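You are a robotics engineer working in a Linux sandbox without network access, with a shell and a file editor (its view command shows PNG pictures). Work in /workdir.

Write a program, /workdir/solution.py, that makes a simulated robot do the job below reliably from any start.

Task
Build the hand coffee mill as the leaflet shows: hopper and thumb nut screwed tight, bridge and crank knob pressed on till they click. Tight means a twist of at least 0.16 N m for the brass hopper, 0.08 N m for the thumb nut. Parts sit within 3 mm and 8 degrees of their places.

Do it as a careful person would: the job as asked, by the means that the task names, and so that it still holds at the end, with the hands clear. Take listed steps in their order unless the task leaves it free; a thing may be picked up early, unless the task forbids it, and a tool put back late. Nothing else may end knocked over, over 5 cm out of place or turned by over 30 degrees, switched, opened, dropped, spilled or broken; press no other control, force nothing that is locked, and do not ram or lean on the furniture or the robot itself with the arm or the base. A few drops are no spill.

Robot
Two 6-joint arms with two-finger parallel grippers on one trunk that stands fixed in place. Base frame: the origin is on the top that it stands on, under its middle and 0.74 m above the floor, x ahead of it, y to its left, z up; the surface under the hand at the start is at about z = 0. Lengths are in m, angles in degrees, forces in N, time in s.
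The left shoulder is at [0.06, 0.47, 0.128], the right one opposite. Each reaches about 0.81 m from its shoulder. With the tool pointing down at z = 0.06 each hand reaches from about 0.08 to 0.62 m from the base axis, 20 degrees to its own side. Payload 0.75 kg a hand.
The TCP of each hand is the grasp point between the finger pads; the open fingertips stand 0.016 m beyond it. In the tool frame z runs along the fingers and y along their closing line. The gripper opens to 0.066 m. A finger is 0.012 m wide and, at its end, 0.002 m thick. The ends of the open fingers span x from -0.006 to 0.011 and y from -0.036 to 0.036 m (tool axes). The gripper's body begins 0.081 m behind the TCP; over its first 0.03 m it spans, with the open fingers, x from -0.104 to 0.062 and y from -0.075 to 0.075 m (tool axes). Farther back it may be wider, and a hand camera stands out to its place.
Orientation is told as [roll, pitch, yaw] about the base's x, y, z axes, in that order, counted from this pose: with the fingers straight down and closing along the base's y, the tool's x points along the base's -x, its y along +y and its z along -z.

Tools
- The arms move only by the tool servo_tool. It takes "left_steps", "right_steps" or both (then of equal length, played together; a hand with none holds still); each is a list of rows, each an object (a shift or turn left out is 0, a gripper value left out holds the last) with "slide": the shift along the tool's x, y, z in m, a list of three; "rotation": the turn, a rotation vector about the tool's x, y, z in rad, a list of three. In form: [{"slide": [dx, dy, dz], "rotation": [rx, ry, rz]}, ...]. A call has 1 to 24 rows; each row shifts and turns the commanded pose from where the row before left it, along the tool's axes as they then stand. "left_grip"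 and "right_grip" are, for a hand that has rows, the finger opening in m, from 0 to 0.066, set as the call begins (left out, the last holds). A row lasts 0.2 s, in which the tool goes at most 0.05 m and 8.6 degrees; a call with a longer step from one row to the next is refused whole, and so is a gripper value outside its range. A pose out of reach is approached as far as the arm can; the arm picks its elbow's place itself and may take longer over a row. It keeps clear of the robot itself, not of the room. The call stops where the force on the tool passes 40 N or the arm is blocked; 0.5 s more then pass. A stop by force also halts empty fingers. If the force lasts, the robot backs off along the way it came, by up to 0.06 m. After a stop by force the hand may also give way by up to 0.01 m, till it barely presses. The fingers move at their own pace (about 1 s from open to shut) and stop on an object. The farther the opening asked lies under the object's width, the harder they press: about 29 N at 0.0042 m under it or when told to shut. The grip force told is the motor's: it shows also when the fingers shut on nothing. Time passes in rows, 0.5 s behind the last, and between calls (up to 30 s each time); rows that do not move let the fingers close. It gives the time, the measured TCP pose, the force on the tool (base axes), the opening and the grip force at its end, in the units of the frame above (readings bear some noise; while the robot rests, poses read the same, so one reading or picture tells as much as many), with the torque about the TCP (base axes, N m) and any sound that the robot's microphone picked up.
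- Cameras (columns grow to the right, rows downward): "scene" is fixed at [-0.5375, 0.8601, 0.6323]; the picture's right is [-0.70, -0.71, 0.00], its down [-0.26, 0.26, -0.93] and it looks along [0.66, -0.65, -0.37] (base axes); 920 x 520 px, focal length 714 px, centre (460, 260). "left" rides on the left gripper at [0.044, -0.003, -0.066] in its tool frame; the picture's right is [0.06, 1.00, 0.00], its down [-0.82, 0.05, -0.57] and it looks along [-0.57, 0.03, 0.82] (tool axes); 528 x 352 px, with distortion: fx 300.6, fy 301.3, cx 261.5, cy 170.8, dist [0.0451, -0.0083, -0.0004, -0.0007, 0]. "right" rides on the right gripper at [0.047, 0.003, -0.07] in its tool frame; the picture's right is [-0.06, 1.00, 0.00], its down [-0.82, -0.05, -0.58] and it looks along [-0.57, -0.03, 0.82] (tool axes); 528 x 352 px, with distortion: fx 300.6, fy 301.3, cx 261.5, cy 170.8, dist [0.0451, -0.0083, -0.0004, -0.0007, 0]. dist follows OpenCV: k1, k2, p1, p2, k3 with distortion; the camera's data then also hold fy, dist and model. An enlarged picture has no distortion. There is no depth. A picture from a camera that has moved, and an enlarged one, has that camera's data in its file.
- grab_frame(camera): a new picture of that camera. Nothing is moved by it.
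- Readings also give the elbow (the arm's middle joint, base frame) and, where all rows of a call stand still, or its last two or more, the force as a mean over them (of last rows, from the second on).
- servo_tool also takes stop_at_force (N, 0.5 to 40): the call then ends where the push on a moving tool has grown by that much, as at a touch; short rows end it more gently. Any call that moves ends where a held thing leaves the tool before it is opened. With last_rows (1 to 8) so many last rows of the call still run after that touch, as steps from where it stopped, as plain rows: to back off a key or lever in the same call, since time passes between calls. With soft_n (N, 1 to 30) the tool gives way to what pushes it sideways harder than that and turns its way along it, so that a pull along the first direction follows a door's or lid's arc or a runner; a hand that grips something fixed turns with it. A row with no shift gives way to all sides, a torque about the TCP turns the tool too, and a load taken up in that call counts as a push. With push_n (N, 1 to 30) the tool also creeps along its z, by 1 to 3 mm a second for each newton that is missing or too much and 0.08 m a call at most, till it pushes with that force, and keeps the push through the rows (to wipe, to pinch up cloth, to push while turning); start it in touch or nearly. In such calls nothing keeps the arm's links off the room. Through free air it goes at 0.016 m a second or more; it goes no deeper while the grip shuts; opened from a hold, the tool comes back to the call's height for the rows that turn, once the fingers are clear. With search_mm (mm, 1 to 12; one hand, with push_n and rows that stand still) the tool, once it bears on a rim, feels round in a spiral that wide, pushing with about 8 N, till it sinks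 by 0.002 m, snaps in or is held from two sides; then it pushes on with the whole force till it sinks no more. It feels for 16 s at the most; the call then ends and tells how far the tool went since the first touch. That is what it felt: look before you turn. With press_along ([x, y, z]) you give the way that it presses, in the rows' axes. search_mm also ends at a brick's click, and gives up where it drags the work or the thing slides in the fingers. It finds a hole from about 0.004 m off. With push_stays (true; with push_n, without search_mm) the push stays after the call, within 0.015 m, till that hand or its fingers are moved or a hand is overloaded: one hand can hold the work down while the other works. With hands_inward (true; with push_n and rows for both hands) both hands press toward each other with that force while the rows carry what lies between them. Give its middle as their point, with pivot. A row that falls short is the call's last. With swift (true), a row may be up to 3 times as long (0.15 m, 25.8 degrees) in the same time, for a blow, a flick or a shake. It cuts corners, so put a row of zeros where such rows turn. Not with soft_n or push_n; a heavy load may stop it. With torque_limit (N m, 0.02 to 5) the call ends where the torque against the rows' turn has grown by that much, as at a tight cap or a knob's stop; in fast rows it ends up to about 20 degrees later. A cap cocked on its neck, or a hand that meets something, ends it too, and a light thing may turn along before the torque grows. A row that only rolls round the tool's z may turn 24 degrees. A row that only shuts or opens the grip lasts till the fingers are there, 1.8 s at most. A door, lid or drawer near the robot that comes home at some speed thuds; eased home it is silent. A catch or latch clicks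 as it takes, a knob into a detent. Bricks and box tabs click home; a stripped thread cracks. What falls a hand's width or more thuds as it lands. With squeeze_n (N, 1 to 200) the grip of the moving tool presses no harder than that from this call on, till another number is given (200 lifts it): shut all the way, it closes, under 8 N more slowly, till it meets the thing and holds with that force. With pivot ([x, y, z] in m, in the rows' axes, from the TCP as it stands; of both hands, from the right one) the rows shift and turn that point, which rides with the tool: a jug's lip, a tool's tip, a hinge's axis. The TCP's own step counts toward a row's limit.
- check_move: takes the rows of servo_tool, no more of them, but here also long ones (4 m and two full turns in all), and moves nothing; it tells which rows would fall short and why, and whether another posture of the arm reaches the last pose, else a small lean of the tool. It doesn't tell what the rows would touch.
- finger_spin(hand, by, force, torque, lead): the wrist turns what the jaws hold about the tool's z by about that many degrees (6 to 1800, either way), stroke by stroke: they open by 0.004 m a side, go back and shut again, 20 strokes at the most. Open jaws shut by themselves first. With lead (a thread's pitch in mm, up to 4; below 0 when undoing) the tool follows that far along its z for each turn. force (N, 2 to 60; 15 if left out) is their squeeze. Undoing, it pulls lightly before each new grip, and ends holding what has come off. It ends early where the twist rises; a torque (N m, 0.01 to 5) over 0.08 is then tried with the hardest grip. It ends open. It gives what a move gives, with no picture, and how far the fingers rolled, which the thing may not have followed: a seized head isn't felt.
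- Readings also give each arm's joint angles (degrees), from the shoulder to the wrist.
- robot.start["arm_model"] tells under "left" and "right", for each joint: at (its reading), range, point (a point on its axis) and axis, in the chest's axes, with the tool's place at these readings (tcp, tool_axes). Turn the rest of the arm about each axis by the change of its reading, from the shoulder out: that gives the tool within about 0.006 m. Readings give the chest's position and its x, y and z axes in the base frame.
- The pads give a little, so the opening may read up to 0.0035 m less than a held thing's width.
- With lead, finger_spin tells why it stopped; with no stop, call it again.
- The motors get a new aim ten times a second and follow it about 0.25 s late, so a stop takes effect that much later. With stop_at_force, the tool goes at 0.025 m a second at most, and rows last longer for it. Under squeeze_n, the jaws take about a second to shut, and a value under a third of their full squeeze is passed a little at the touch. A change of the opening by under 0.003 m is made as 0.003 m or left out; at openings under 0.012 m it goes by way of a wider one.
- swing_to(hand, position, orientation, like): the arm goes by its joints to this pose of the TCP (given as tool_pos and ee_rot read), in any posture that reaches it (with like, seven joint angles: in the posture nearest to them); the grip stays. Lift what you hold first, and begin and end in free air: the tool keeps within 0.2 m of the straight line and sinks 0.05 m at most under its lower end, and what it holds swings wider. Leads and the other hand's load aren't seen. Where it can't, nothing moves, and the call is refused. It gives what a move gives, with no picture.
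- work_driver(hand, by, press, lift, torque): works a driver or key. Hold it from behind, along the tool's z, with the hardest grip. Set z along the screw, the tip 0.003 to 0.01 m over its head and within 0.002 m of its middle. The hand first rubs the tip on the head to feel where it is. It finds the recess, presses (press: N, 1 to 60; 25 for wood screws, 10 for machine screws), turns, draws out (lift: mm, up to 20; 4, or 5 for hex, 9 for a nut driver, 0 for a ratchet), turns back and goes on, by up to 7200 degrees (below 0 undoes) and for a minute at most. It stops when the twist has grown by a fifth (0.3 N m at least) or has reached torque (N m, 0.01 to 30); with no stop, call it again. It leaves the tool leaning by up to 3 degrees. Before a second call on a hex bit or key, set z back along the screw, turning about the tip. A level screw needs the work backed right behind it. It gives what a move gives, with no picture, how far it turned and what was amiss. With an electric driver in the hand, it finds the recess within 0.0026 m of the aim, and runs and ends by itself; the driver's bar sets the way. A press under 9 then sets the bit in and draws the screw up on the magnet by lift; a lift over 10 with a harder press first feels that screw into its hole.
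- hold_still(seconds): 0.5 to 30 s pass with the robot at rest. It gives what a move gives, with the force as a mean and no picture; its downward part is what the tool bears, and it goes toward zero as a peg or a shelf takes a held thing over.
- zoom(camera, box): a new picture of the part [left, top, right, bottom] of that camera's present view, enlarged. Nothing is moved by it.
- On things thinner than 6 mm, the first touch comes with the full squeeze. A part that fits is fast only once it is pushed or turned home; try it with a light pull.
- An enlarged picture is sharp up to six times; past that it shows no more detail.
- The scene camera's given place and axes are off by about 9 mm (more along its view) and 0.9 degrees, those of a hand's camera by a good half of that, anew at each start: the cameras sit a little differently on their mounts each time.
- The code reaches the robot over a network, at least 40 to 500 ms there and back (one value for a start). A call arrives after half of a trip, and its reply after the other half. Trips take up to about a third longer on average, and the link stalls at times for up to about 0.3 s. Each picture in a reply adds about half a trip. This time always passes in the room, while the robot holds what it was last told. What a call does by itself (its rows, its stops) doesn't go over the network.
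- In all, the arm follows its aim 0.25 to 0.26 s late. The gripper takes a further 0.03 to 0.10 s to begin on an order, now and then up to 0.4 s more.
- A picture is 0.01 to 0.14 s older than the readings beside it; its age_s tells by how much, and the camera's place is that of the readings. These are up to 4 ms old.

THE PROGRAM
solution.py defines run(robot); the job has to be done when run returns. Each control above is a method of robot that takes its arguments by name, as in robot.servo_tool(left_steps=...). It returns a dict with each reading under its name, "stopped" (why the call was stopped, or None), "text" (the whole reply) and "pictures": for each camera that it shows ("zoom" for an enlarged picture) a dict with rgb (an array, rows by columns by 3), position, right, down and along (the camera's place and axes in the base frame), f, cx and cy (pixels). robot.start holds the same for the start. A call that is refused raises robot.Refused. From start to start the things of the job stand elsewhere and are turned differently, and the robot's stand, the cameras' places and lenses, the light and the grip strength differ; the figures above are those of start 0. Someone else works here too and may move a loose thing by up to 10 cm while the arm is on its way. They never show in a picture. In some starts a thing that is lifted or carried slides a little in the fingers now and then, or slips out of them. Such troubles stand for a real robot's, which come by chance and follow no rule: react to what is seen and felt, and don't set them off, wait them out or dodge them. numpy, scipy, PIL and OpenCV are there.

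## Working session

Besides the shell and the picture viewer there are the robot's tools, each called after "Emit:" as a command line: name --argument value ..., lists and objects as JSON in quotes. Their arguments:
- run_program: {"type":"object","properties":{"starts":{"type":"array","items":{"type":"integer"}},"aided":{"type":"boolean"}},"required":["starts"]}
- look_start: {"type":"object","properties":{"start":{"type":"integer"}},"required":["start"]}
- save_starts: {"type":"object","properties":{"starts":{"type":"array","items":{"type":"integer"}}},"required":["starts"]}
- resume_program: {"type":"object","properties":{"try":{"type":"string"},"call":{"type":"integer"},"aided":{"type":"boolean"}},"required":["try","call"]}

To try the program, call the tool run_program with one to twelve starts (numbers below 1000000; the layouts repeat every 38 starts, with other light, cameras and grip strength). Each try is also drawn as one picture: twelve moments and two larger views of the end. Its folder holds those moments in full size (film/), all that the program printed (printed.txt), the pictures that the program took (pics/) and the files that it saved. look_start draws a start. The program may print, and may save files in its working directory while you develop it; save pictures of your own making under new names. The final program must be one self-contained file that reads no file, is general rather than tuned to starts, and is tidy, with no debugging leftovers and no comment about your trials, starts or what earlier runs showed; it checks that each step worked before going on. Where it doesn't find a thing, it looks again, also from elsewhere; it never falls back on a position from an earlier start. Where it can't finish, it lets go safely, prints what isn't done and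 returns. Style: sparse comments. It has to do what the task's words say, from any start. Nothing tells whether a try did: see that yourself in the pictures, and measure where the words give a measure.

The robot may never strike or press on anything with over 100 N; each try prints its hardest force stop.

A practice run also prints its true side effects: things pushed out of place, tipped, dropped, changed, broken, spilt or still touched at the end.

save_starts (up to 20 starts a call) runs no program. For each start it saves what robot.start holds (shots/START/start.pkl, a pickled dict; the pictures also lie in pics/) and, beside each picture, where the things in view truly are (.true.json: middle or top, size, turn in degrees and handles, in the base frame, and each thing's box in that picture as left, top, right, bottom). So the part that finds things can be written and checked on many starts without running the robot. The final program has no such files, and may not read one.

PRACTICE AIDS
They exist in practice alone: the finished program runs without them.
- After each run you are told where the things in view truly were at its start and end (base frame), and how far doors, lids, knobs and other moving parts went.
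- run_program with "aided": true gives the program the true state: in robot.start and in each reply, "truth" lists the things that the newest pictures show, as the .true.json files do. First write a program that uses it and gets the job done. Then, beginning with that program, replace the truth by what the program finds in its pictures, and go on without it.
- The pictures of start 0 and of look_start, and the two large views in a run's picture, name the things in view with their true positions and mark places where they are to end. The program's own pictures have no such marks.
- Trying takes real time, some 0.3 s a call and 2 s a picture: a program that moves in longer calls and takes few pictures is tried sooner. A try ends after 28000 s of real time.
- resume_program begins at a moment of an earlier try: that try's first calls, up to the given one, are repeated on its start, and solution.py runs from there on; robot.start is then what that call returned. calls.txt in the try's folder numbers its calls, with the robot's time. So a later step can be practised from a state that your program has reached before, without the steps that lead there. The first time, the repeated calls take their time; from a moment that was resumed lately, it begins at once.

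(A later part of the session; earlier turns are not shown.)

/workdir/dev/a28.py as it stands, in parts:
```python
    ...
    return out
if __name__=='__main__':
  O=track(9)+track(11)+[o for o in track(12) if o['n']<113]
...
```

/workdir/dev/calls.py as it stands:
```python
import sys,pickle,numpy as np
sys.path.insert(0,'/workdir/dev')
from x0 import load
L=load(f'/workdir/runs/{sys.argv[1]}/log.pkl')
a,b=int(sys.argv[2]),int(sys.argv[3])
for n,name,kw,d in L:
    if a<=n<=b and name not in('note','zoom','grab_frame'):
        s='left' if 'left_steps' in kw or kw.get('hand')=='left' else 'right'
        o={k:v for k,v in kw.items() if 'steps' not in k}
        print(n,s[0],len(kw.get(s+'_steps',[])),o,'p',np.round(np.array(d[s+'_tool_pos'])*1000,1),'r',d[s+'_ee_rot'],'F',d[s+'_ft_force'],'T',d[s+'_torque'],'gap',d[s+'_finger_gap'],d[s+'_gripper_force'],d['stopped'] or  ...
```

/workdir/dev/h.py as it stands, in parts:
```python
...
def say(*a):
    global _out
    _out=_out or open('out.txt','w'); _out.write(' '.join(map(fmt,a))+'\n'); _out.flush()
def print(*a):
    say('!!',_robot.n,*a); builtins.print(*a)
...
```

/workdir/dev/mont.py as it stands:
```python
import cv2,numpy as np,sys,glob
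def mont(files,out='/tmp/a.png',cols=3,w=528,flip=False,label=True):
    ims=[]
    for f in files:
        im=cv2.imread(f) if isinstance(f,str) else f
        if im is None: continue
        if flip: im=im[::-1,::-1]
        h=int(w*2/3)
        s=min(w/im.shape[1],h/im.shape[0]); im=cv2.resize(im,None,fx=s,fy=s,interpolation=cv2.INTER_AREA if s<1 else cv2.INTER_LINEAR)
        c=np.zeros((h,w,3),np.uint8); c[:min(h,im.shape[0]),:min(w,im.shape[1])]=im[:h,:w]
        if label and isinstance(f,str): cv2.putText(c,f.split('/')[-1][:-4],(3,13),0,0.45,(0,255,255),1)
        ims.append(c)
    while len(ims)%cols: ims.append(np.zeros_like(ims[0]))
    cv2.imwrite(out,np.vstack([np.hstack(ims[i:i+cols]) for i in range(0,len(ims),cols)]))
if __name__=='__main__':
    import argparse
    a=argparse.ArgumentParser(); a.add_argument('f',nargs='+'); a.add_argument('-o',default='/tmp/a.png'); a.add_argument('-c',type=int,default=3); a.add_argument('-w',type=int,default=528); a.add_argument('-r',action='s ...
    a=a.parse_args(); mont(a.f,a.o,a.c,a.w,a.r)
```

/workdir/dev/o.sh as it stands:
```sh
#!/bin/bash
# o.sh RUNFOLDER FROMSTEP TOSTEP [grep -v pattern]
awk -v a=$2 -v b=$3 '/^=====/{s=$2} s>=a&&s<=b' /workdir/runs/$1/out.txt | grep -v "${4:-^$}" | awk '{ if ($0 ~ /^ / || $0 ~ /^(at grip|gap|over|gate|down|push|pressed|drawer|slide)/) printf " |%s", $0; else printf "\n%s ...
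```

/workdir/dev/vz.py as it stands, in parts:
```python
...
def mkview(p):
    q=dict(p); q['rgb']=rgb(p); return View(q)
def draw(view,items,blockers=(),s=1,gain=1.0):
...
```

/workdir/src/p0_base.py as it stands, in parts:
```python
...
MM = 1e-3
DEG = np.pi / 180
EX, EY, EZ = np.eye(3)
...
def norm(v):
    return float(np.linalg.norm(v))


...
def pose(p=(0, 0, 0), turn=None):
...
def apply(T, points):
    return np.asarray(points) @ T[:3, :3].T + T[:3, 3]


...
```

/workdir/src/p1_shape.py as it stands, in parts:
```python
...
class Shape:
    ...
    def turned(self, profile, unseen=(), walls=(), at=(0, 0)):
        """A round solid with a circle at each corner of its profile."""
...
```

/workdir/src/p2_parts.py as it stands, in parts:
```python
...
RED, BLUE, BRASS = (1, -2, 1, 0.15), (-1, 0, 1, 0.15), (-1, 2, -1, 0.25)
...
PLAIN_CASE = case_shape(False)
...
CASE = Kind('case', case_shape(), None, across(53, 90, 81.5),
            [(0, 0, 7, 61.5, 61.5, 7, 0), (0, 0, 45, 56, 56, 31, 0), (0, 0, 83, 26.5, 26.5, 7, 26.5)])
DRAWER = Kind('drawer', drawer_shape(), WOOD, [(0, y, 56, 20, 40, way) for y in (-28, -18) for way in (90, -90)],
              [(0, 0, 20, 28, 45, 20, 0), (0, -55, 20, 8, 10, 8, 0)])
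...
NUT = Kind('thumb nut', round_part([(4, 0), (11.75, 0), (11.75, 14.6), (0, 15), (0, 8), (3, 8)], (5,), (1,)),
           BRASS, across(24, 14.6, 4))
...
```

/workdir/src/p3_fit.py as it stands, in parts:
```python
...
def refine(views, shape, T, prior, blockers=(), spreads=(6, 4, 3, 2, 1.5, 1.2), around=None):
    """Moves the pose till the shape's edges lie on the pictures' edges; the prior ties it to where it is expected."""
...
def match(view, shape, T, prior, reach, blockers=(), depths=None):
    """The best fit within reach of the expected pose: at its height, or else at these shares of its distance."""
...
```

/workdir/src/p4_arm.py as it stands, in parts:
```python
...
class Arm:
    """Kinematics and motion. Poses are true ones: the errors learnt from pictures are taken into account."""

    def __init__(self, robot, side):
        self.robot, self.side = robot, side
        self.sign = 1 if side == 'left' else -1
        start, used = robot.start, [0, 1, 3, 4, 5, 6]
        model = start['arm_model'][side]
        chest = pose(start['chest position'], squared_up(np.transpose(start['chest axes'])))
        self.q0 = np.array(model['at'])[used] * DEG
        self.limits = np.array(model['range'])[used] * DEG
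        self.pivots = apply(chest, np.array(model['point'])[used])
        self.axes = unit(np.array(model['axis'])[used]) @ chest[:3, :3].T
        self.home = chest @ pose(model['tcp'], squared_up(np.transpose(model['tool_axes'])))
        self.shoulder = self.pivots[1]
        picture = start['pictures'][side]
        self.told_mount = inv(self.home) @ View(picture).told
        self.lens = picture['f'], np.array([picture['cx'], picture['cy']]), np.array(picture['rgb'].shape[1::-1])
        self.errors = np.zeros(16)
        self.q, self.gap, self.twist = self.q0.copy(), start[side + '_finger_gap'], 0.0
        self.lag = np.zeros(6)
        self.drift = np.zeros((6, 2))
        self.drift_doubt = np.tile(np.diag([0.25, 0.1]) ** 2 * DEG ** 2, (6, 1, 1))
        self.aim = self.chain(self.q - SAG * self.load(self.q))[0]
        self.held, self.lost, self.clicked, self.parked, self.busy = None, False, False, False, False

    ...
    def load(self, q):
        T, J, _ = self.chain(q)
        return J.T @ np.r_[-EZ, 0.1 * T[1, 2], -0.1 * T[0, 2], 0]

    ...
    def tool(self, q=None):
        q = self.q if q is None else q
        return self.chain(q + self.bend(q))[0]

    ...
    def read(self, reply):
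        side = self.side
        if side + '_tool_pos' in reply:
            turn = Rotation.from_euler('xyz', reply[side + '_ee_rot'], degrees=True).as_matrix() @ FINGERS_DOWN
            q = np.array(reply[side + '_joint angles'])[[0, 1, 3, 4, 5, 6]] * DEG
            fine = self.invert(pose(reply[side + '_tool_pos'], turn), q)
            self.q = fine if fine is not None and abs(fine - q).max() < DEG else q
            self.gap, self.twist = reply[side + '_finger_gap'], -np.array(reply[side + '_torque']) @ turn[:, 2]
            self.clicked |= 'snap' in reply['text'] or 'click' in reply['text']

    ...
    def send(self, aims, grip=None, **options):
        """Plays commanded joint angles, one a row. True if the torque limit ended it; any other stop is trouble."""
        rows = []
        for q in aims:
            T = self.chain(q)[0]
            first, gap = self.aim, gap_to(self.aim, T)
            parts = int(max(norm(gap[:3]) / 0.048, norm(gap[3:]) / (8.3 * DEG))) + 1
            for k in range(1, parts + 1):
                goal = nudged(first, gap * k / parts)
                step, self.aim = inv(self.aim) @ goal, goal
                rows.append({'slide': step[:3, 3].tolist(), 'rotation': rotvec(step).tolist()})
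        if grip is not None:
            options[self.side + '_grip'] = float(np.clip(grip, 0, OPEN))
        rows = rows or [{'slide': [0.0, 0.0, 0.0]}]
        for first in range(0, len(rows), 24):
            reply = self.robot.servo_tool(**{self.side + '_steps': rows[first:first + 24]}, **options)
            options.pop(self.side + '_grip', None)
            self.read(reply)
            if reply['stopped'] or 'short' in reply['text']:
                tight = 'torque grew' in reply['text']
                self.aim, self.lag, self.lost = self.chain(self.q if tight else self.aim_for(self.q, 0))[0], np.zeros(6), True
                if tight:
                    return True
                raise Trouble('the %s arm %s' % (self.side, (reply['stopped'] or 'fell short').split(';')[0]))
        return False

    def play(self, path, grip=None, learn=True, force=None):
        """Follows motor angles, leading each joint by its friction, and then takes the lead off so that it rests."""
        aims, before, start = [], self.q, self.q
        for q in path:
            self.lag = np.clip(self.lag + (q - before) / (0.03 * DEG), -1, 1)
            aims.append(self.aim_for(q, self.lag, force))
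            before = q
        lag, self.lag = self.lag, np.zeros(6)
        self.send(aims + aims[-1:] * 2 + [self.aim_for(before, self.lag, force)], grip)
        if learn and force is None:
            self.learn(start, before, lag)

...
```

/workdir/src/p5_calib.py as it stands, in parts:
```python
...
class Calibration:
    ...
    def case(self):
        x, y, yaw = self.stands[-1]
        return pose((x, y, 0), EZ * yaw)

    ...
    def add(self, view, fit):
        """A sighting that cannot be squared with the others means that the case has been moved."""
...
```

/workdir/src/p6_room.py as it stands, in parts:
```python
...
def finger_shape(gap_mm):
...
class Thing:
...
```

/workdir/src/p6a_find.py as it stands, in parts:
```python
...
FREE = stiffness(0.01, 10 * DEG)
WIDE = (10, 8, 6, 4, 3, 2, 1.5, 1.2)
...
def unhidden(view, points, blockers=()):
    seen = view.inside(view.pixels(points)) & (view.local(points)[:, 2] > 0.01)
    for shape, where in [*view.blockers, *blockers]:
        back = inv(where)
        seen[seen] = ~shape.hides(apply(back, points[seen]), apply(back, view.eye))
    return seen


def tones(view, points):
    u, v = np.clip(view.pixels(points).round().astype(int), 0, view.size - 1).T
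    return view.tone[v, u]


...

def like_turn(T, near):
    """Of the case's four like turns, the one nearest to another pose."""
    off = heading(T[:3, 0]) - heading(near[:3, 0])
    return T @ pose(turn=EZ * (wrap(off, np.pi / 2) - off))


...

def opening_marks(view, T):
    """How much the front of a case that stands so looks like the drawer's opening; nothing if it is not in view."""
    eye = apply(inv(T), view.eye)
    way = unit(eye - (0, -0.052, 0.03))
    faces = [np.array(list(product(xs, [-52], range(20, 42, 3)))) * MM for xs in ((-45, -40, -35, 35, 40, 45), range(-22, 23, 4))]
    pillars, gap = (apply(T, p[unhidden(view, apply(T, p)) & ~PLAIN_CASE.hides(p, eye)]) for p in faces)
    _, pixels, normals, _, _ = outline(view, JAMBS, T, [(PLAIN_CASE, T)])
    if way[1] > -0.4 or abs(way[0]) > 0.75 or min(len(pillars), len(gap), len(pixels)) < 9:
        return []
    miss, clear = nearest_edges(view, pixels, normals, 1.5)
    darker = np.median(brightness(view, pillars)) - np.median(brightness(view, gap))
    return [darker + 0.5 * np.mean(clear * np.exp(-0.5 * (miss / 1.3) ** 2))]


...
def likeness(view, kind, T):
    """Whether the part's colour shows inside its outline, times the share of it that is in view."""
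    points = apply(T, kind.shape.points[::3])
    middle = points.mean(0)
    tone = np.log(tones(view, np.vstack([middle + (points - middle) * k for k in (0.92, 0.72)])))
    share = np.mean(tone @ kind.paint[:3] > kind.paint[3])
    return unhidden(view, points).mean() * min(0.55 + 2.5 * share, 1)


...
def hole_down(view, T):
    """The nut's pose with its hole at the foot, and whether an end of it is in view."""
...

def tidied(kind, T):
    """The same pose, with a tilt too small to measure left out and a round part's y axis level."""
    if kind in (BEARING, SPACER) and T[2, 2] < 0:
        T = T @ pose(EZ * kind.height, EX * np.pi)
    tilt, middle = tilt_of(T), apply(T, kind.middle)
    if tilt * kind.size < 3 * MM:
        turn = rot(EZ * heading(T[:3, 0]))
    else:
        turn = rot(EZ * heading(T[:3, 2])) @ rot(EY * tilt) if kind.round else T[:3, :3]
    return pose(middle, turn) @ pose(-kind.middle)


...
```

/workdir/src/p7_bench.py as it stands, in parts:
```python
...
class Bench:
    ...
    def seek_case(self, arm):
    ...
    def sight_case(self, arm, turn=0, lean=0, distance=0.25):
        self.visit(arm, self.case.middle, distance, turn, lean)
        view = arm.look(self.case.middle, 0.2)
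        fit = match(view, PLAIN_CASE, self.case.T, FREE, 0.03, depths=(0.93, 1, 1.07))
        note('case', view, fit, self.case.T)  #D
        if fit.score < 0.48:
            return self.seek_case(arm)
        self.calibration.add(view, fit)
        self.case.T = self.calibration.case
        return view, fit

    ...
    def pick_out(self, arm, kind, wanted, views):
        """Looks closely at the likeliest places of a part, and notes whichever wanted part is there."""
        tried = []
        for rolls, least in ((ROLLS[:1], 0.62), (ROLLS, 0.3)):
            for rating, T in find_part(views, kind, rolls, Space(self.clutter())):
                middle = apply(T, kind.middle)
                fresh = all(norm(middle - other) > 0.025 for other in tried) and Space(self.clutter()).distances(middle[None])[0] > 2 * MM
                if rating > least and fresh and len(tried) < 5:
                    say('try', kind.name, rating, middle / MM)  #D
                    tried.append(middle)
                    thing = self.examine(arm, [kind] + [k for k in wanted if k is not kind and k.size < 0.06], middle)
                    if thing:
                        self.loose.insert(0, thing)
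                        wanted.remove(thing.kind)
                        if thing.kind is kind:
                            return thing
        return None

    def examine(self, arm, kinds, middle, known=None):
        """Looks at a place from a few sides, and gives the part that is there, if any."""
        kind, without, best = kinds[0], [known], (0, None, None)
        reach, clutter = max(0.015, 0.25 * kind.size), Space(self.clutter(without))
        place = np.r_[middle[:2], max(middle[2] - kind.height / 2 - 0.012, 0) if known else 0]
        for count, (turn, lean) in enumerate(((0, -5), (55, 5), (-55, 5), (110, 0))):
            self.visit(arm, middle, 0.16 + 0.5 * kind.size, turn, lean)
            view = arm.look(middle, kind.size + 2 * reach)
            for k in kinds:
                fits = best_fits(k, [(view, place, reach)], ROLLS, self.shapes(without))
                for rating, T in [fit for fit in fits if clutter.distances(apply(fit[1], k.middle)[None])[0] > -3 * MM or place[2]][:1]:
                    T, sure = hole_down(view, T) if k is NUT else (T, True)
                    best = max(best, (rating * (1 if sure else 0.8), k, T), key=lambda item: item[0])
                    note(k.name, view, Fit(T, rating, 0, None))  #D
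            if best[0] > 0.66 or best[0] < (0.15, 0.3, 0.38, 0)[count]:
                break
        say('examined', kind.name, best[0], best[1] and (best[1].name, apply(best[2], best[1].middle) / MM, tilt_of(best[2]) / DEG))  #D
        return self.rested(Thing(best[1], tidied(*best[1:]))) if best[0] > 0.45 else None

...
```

```bash
cd /workdir && cat dev/vz.py; cat > dev/notes.py <<'E'
from vz import *
def noted(run):
    L=load(f'/workdir/runs/{run}/log.pkl'); out=[]; last=None
    for n,name,kw,d in L:
        if name=='zoom': last=(n,d['pictures']['zoom'])
        if name=='note' and 'view' in kw:
            v=mkview(last[1]); k,T,cam=kw['view']; v.camera=cam; v.tool=kw['tool']; v.kw=kw
            v.blockers=[(finger_shape(round(kw['gap']/MM,1)),kw['tool'])]
            if kw['held'] and kw['tag']!='held': v.blockers.append((KB[kw['held'][0]].shape,kw['tool']@kw['held'][1]))
            out.append((last[0],k,T,v))
    return out
KB={k.name:k for k in list(globals().values()) if isinstance(k,Kind)}; KB['mill']=CASE
if __name__=='__main__':
    import argparse
    a=argparse.ArgumentParser(); a.add_argument('run'); a.add_argument('-n',type=int,nargs='*'); a.add_argument('-k',nargs='*'); a.add_argument('-g',type=float,default=1.6); a.add_argument('-c',type=int,default=3); a.add_argument('-s',type=float,default=1); a.add_argument('-x',action='store_true'); a=a.parse_args()
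    ims=[]
    for n,k,T,v in noted(a.run):
        if a.n and n not in a.n or a.k and k not in a.k: continue
        im=draw(v,[] if a.x else [(KB[k].shape,T)],s=a.s,gain=a.g); cv2.putText(im,f'{n} {k}',(3,13),0,0.45,(0,255,255),1); ims.append(im)
    mont(ims,cols=a.c,w=int(528*a.s)); print(len(ims))
E
cd dev && python3 notes.py 040_start14 -n 304 310 328 343 588 601 -s 0.8; ls -la /tmp/m.png /workdir/*.png 2>/dev/null | head; cd ..; python3 dev/calls.py 040_start2 420 433;  python3 dev/calls.py 040_start14 653 664
```

```text
import sys,glob,os
from x0 import load,rgb,Log,Kin,qof,truth,rot_of,rpy_of
from mont import mont
for _f in sorted(glob.glob('/workdir/src/p*.py')): exec(compile(open(_f).read(),_f,'exec'))
np.set_printoptions(precision=2,suppress=True,linewidth=200)
say=lambda *a,**k:None
def mkview(p):
    q=dict(p); q['rgb']=rgb(p); return View(q)
def draw(view,items,blockers=(),s=1,gain=1.0):
    im=view.rgb[:,:,::-1].astype(np.float32)
    im=np.ascontiguousarray((255*(im/255)**(1/gain)).astype(np.uint8))
    im=cv2.resize(im,None,fx=s,fy=s,interpolation=cv2.INTER_CUBIC)
    cols=[(0,255,0),(255,0,255),(0,255,255),(255,255,0),(0,0,255)]
    for k,(sh,T) in enumerate(items):
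        _,px,n,_,_=outline(view,sh,T,blockers)
        for p in px: cv2.circle(im,tuple(np.round(((p+0.5)*s-0.5)*8).astype(int)),8 if s>1 else 6,cols[k%5],-1,cv2.LINE_AA,3)
    return im
def fit_dims(build,dims,data,free=None,spreads=(4,3,2,2,1.5,1.2,1.2),prior_mm=1.0,verbose=True,sig={}):
    """data: list of [view,T,blockers]; joint fit of dims and poses"""
    free=list(dims) if free is None else free; d0=dict(dims); dims=dict(dims)
    for sp in spreads:
        sh=build(dims); shs=[build({**dims,k:dims[k]+0.01}) for k in free]
        S=np.diag([1/sig.get(k,prior_mm)**2 for k in free]); g=S@np.array([d0[k]-dims[k] for k in free]); keep=[]
        for item in data:
            v,T,bl=item
            pts,px,n,w,idx=outline(v,sh,T,bl)
            if len(pts)<10: keep.append(None); continue
            miss,cl=nearest_edges(v,px,n,sp); J=pixel_rates(v,pts,n,T[:3,3]); eye=inv(T)[:3,3]
            D=np.array([((v.pixels(apply(T,s.edges(eye)[0][idx]))-px)*n).sum(1)/0.01 for s in shs]).T
            w=w*cl/(1+(miss/(0.7*sp))**2)**2
            H=(J.T*w)@J+stiffness(0.01,0.1); B=(J.T*w)@D; Hi=np.linalg.inv(H); b=J.T@(w*miss)
            S+=(D.T*w)@D-B.T@Hi@B; g+=D.T@(w*miss)-B.T@Hi@b; keep.append((Hi,B,b))
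        dd=np.linalg.solve(S,g)
        for k,x in zip(free,dd): dims[k]+=x
        for item,kk in zip(data,keep):
            if kk: item[1]=nudged(item[1],kk[0]@(kk[2]-kk[1]@dd))
    sd=np.sqrt(np.diag(np.linalg.inv(S)))
    if verbose: print(' '.join(f'{k}={dims[k]:.2f}({s:.2f})' for k,s in zip(free,sd)))
    return dims
def tpose(t):
    return pose(np.array(t['centre'])-[0,0,t['size'][2]/2],[0,0,t['yaw']*DEG])
6
420 l 4 {} p [196.8  -2.  134.4] r [-1.8, 0.8, -71.5] F [-0.5, 4.1, -2.1] T [-0.11, -0.03, -0.12] gap 0.0068 28.6  
421 l 5 {} p [196.9  -2.  132.9] r [-1.7, 0.8, -71.5] F [2.7, -10.1, 10.0] T [0.2, 0.05, 0.07] gap 0.0068 29.0  
422 l 5 {} p [196.8  -2.  131.9] r [-1.6, 0.7, -71.4] F [1.9, -3.1, 7.3] T [0.18, 0.09, -0.15] gap 0.0068 29.4  
423 l 5 {} p [196.8  -1.8 129.2] r [-1.6, 1.1, -71.3] F [-2.5, 5.5, 8.7] T [-0.15, 0.05, 0.05] gap 0.0068 28.7  
424 l 5 {} p [196.8  -2.  129.1] r [-1.6, 0.9, -71.4] F [1.6, -5.4, 16.3] T [0.24, 0.09, 0.01] gap 0.0068 28.8  
425 l 5 {} p [196.7  -2.4 126.4] r [-1.4, 0.9, -71.5] F [-2.0, 5.2, 14.8] T [-0.18, -0.03, 0.06] gap 0.0068 28.9  
426 l 5 {} p [196.7  -2.4 126.3] r [-1.4, 0.7, -71.5] F [-1.0, 0.2, 19.3] T [0.06, 0.04, 0.0] gap 0.0068 28.4  
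427 l 5 {} p [196.5  -3.6 114.4] r [-1.2, 1.2, -71.6] F [2.0, -9.0, 17.2] T [-0.11, 0.12, -0.08] gap 0.0068 29.0  
428 l 6 {} p [196.1  -3.3 111.5] r [-1.1, 0.7, -71.6] F [0.8, -5.1, 24.4] T [-0.09, 0.12, -0.12] gap 0.0068 28.9  
429 l 5 {} p [196.1  -3.2 111. ] r [-1.1, 0.5, -71.6] F [1.8, -9.5, 28.9] T [-0.03, 0.13, -0.11] gap 0.0068 29.1  
430 l 4 {} p [196.  -3. 111.] r [-1.1, 0.5, -71.5] F [-2.3, 7.8, -2.2] T [-0.13, -0.02, -0.12] gap 0.0068 29.0  
431 l 1 {'left_grip': 0.0208} p [196.1  -3.1 111. ] r [-1.1, 0.5, -71.5] F [0.5, 0.9, 0.8] T [0.08, 0.03, 0.03] gap 0.0208 0.0  
432 l 14 {} p [195.7  -1.4 214.4] r [-1.2, 0.8, -72.0] F [-2.3, 8.6, -5.4] T [-0.12, -0.01, 0.04] gap 0.0208 0.0  
433 l 11 {'left_grip': 0.066} p [167.8  61.6 199.2] r [-1.8, -7.3, -73.5] F [0.4, 0.1, -1.0] T [0.02, 0.02, -0.03] gap 0.066 0.1  
653 l 7 {} p [197.   -2.  197.7] r [0.9, -1.0, -72.1] F [0.8, -1.6, -0.3] T [0.09, 0.0, -0.05] gap 0.0298 0.0  
654 l 4 {'left_grip': 0.013} p [197.3  -2.  194.6] r [1.0, -0.9, -72.2] F [-2.2, 7.3, -3.9] T [-0.14, -0.09, -0.07] gap 0.0127 0.1  
655 l 5 {} p [196.8  -2.1 188.6] r [0.8, -0.8, -72.2] F [2.5, -5.1, 6.8] T [0.12, -0.05, 0.02] gap 0.0127 0.0  
656 l 5 {} p [196.9  -2.1 188.5] r [0.8, -1.4, -72.2] F [0.2, 3.0, 5.6] T [-0.06, -0.02, -0.03] gap 0.0127 0.0  
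657 l 5 {} p [196.7  -2.3 186.5] r [0.9, -1.0, -72.1] F [0.3, 0.3, 12.5] T [0.03, 0.03, -0.09] gap 0.0127 0.5  
658 l 5 {} p [196.8  -1.9 182.7] r [0.6, -0.7, -72.1] F [-2.1, 7.3, 7.4] T [-0.09, -0.07, -0.02] gap 0.0127 0.0  
659 l 5 {} p [196.8  -1.9 182.7] r [0.6, -1.2, -72.1] F [-2.0, 6.5, 11.1] T [-0.07, -0.03, -0.08] gap 0.0127 0.3  
660 l 5 {} p [196.9  -2.1 172.9] r [0.7, 0.3, -71.9] F [0.8, -0.4, 14.5] T [0.08, 0.07, 0.05] gap 0.0127 0.2  
661 l 5 {} p [196.8  -1.9 172.4] r [0.6, -1.0, -71.8] F [-2.2, 8.5, 16.1] T [-0.03, -0.01, -0.04] gap 0.0127 0.5  
662 l 6 {} p [197.1  -1.5 172.1] r [0.4, -0.9, -71.7] F [-1.4, 11.1, 22.7] T [-0.14, 0.11, -0.07] gap 0.0127 0.1  
663 l 9 {} p [196.4  -2.7 212.4] r [0.2, -0.8, -71.7] F [1.8, -5.8, 2.6] T [0.09, 0.04, -0.05] gap 0.0127 0.0  
664 l 10 {'left_grip': 0.066} p [177.3  69.6 228.1] r [1.0, -9.2, -74.6] F [-0.4, 2.6, -1.4] T [-0.09, 0.01, -0.05] gap 0.0657 0.0  
```

```bash
cd /workdir && cat dev/mont.py; ls -lat /tmp/*.png dev/*.png 2>/dev/null | head -3
```

```text
import cv2,numpy as np,sys,glob
def mont(files,out='/tmp/a.png',cols=3,w=528,flip=False,label=True):
    ims=[]
    for f in files:
        im=cv2.imread(f) if isinstance(f,str) else f
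        if im is None: continue
        if flip: im=im[::-1,::-1]
        h=int(w*2/3)
        s=min(w/im.shape[1],h/im.shape[0]); im=cv2.resize(im,None,fx=s,fy=s,interpolation=cv2.INTER_AREA if s<1 else cv2.INTER_LINEAR)
        c=np.zeros((h,w,3),np.uint8); c[:min(h,im.shape[0]),:min(w,im.shape[1])]=im[:h,:w]
        if label and isinstance(f,str): cv2.putText(c,f.split('/')[-1][:-4],(3,13),0,0.45,(0,255,255),1)
        ims.append(c)
    while len(ims)%cols: ims.append(np.zeros_like(ims[0]))
    cv2.imwrite(out,np.vstack([np.hstack(ims[i:i+cols]) for i in range(0,len(ims),cols)]))
if __name__=='__main__':
    import argparse
    a=argparse.ArgumentParser(); a.add_argument('f',nargs='+'); a.add_argument('-o',default='/tmp/a.png'); a.add_argument('-c',type=int,default=3); a.add_argument('-w',type=int,default=528); a.add_argument('-r',action='store_true')
    a=a.parse_args(); mont(a.f,a.o,a.c,a.w,a.r)
-rw-r--r-- 1 agent agent  939979 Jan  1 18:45 /tmp/a.png
-rw-r--r-- 1 agent agent  578375 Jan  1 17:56 /tmp/a0.png
-rw-r--r-- 1 agent agent  572194 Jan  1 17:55 /tmp/a1.png
```

View /tmp/a.png

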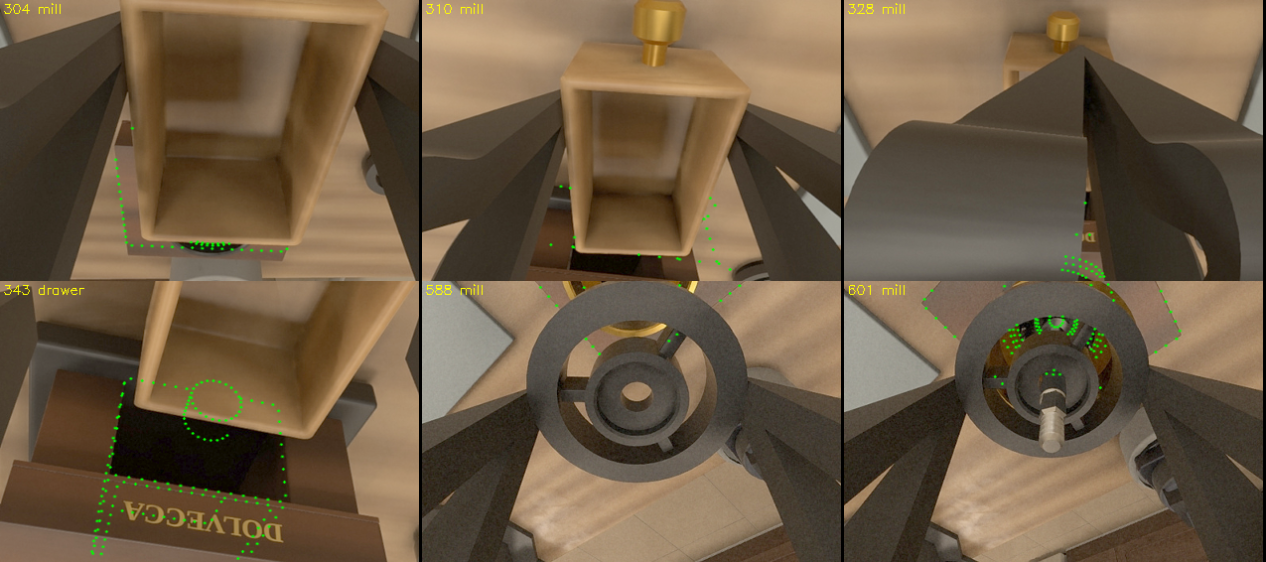

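```bash
cd /workdir/dev && python3 notes.py 040_start2 -n 364 435 471 158 114 326 -s 0.8
```

```text
6
```

View /tmp/a.png

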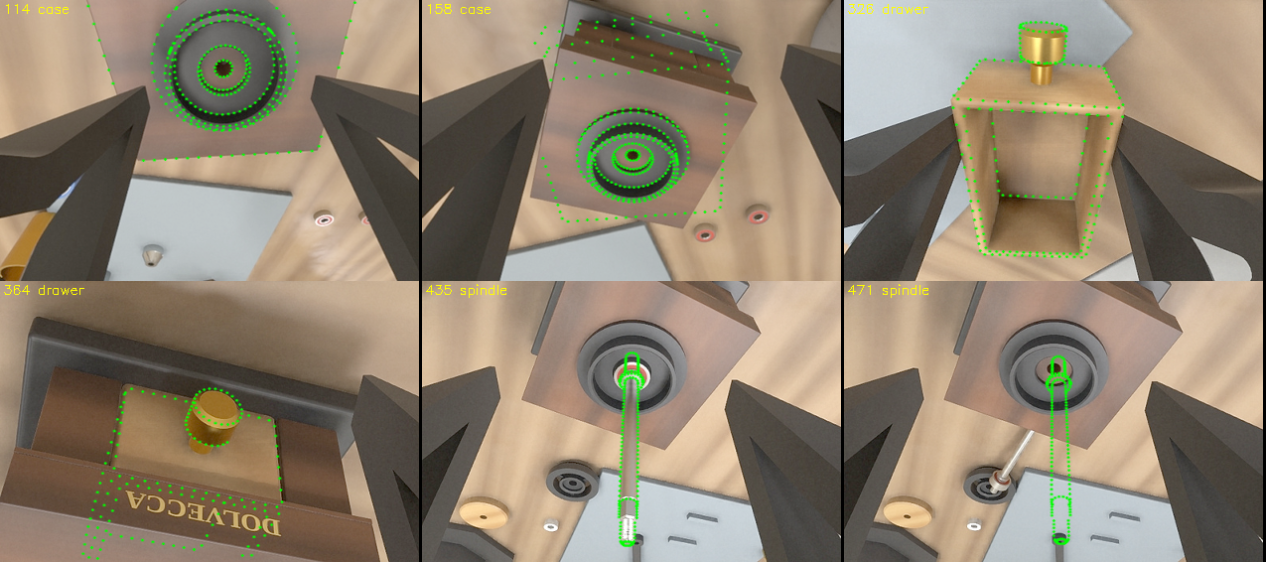

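```bash
cd /workdir && W=400 dev/o.sh 040_start14 1 1 | head -40; cd dev; python3 notes.py 040_start14 -k drawer -s 0.6 -c 4
```

```text
===== 1 finding the parts call 41 t 48
board [356.3 263.8 -1.3] -0.25 [441.7 348.4 8.5]
try drawer 0.79 [241.8 271.8 27.3] | see#65 drawer 0.75 | see#65 bearing 0.25 | see#65 bearing 0.25 | see#65 cone burr 0.190 
examined drawer 0.75 (drawer [260.9 270.6 27.6] 0.55)
try hopper 0.71 [400.2 250.9 41.3] | see#67 hopper 0.65 | see#67 bearing 0.190 | see#67 bearing 0.190 | see#67 cone burr 0.36 | see#69 hopper 0.66 | see#69 bearing 0.170 | see#69 bearing 0.170 | see#69 cone burr 0.25 | see#71 hopper 0.70 | see#71 bearing 0.180 | see#71 bearing 0.180 | see#71 cone burr 0.220 
examined hopper 0.70 (hopper [400.2 251.6 40.2] 0.51)
try ring burr 0.88 [493.0 234.2 21.4] | see#73 ring burr 0.87 | see#73 bearing 0.220 | see#73 bearing 0.220 | see#73 cone burr 0.43 
examined ring burr 0.87 (ring burr [493.3 233.2 21.7] 0.34)
try bearing 0.97 [169.1 213.7 4.7] | see#75 bearing 0.86 | see#75 cone burr 0.32 
examined bearing 0.86 (bearing [169.3 214.3 4.4] 0.32)
try bearing 0.96 [222.3 183.6 11.8] | see#77 bearing 0.93 | see#77 cone burr 0.36 
examined bearing 0.93 (bearing [221.3 183.9 13.6] 179.9)
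try cone burr 0.85 [475.0 390.4 20.0] | see#79 cone burr 0.70 
examined cone burr 0.70 (cone burr [474.8 390.4 20.3] 0.26)
board [366.0 -255.6 -1.5] 3.0 [530.0 -280.0 3.0]
try lid 0.89 [264.9 -261.7 14.7] | see#104 lid 0.86 | nut end 0.82 0.00 | see#104 thumb nut 0.080 | see#104 crank knob 0.210 | see#104 spacer 0.140 
examined lid 0.86 (lid [265.4 -261.8 14.4] 0.028)
try bridge 0.86 [153.8 -158.4 7.4] | see#106 bridge 0.86 | nut end 0.97 1.27 | see#106 thumb nut 0.40 | see#106 crank knob 0.61 | see#106 spacer 0.28 
examined bridge 0.86 (bridge [155.2 -157.9 7.1] 0.112)
try crank 0.82 [329.5 -198.7 25.2] | see#108 crank 0.79 | nut end -0.44 -0.31 | see#108 thumb nut 0.160 | see#108 crank knob 0.48 | see#108 spacer 0.25 
examined crank 0.79 (crank [330.4 -197.3 23.9] 0.077)
try thumb nut 0.99 [362.5 -304.7 8.4] | nut end 0.85 -0.120 | see#110 thumb nut 0.74 | see#110 crank knob 0.35 | see#110 spacer 0.230 
examined thumb nut 0.74 (thumb nut [358.3 -305.0 16.9] 0.26)
try crank knob 0.87 [414.8 -381.1 24.8] | see#112 crank knob 0.81 | see#112 spacer 0.130 
examined crank knob 0.81 (crank knob [414.6 -382.0 25.7] 0.197)
try spacer 0.87 [77.1 -299.6 6.2] | see#114 spacer 0.80 
examined spacer 0.80 (spacer [78.0 -298.9 4.1] 10.5)
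7
```

View /tmp/a.png

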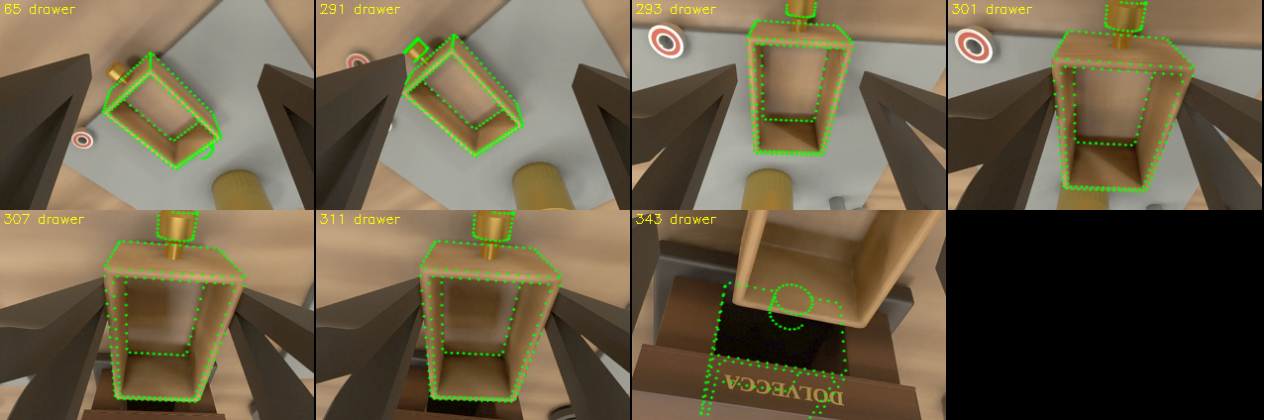

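```bash
cd /workdir && python3 - <<'E'
import re
def sub(f,a,b,n=1):
    s=open(f).read(); assert s.count(a)>=1,(f,a); open(f,'w').write(s.replace(a,b) if n==0 else s.replace(a,b,n))
f='src/p4_arm.py'
sub(f,"self.q, self.gap, self.twist = self.q0.copy(), start[side + '_finger_gap'], 0.0","self.q, self.gap, self.twist, self.force = self.q0.copy(), start[side + '_finger_gap'], 0.0, 0.0")
sub(f,"self.held, self.lost, self.clicked, self.parked, self.busy = None, False, False, False, False","self.held, self.dropped = None, None\n        self.lost, self.clicked, self.parked, self.busy = False, False, False, False")
sub(f,"            self.clicked |=","            self.force = norm(reply[side + '_ft_force'])\n            self.clicked |=")
sub(f,"""                if tight:
                    return True
""","""                if tight:
                    return True
                if self.held and 'left the tool' in reply['text']:
                    self.lose()
""")
sub(f,"""    def play(self""","""    def lose(self):
        self.dropped, self.held = Thing(self.held.kind, self.tool() @ self.held.T), None

    def play(self""")
f='src/p6a_find.py'
sub(f,"""def tidied(""","""def knob_in_front(view, T):
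    \"\"\"The drawer's pose with its knob at the end that shows brass, and whether one does.\"\"\"
    knob = np.array(list(product((-4, 0, 4), (-61, -59, -57), (17, 20, 23)))) * MM
    ends = [T, T @ pose(turn=EZ * np.pi)]
    shares = [np.mean(painted(view, apply(end, knob), BRASS) & unhidden(view, apply(end, knob))) for end in ends]
    say('  knob ends', np.array(shares))  #D
    return ends[int(shares[1] > shares[0])], abs(shares[1] - shares[0]) > 0.3


def tidied(""")
sub(f,"""    tone = np.log(tones(view, np.vstack([middle + (points - middle) * k for k in (0.92, 0.72)])))
    share = np.mean(tone @ kind.paint[:3] > kind.paint[3])
""","""    share = painted(view, np.vstack([middle + (points - middle) * k for k in (0.92, 0.72)]), kind.paint).mean()
""")
sub(f,"""def like_turn(""","""def painted(view, points, paint):
    return np.log(tones(view, points)) @ paint[:3] > paint[3]


def like_turn(""")
sub(f,"""def opening_marks(""","""def match_case(view, T):
    \"\"\"The case near this pose, however it may have been turned.\"\"\"
    fits = [match(view, PLAIN_CASE, T, FREE, 0.03, depths=(0.93, 1, 1.07))]
    fits += [refine([view], PLAIN_CASE, fits[0].T @ pose(turn=EZ * yaw * DEG), FREE, (), WIDE) for yaw in range(-40, 41, 8)]
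    return max(fits, key=lambda fit: fit.score * min(fit.count, 150))


def opening_marks(""")
f='src/p7_bench.py'
sub(f,"fit = match(view, PLAIN_CASE, self.case.T, FREE, 0.03, depths=(0.93, 1, 1.07))","fit = match_case(view, self.case.T)")
sub(f,"""        if fit.score < 0.48:
            return self.seek_case(arm)
        self.calibration.add(view, fit)""","""        if fit.score < 0.52:
            return self.seek_case(arm)
        self.calibration.add(view, fit)""")
sub(f,"""                    T, sure = hole_down(view, T) if k is NUT else (T, True)""","""                    T, sure = hole_down(view, T) if k is NUT else knob_in_front(view, T) if k is DRAWER else (T, True)""")
sub(f,"[kind] + [k for k in wanted if k is not kind and k.size < 0.06]","list(dict.fromkeys([kind] + [k for k in wanted if k.size < 0.06]))")
E
grep -n "new_stand" src/*.py
```

```text
src/p5_calib.py:19:    def new_stand(self, T):
src/p5_calib.py:32:            self.new_stand(fit.T)
src/p7_bench.py:98:                self.calibration.new_stand(like_turn(fit.T, self.case.T) if self.case else fit.T)
src/p9_mill.py:147:            self.calibration.new_stand(self.case.T)
```

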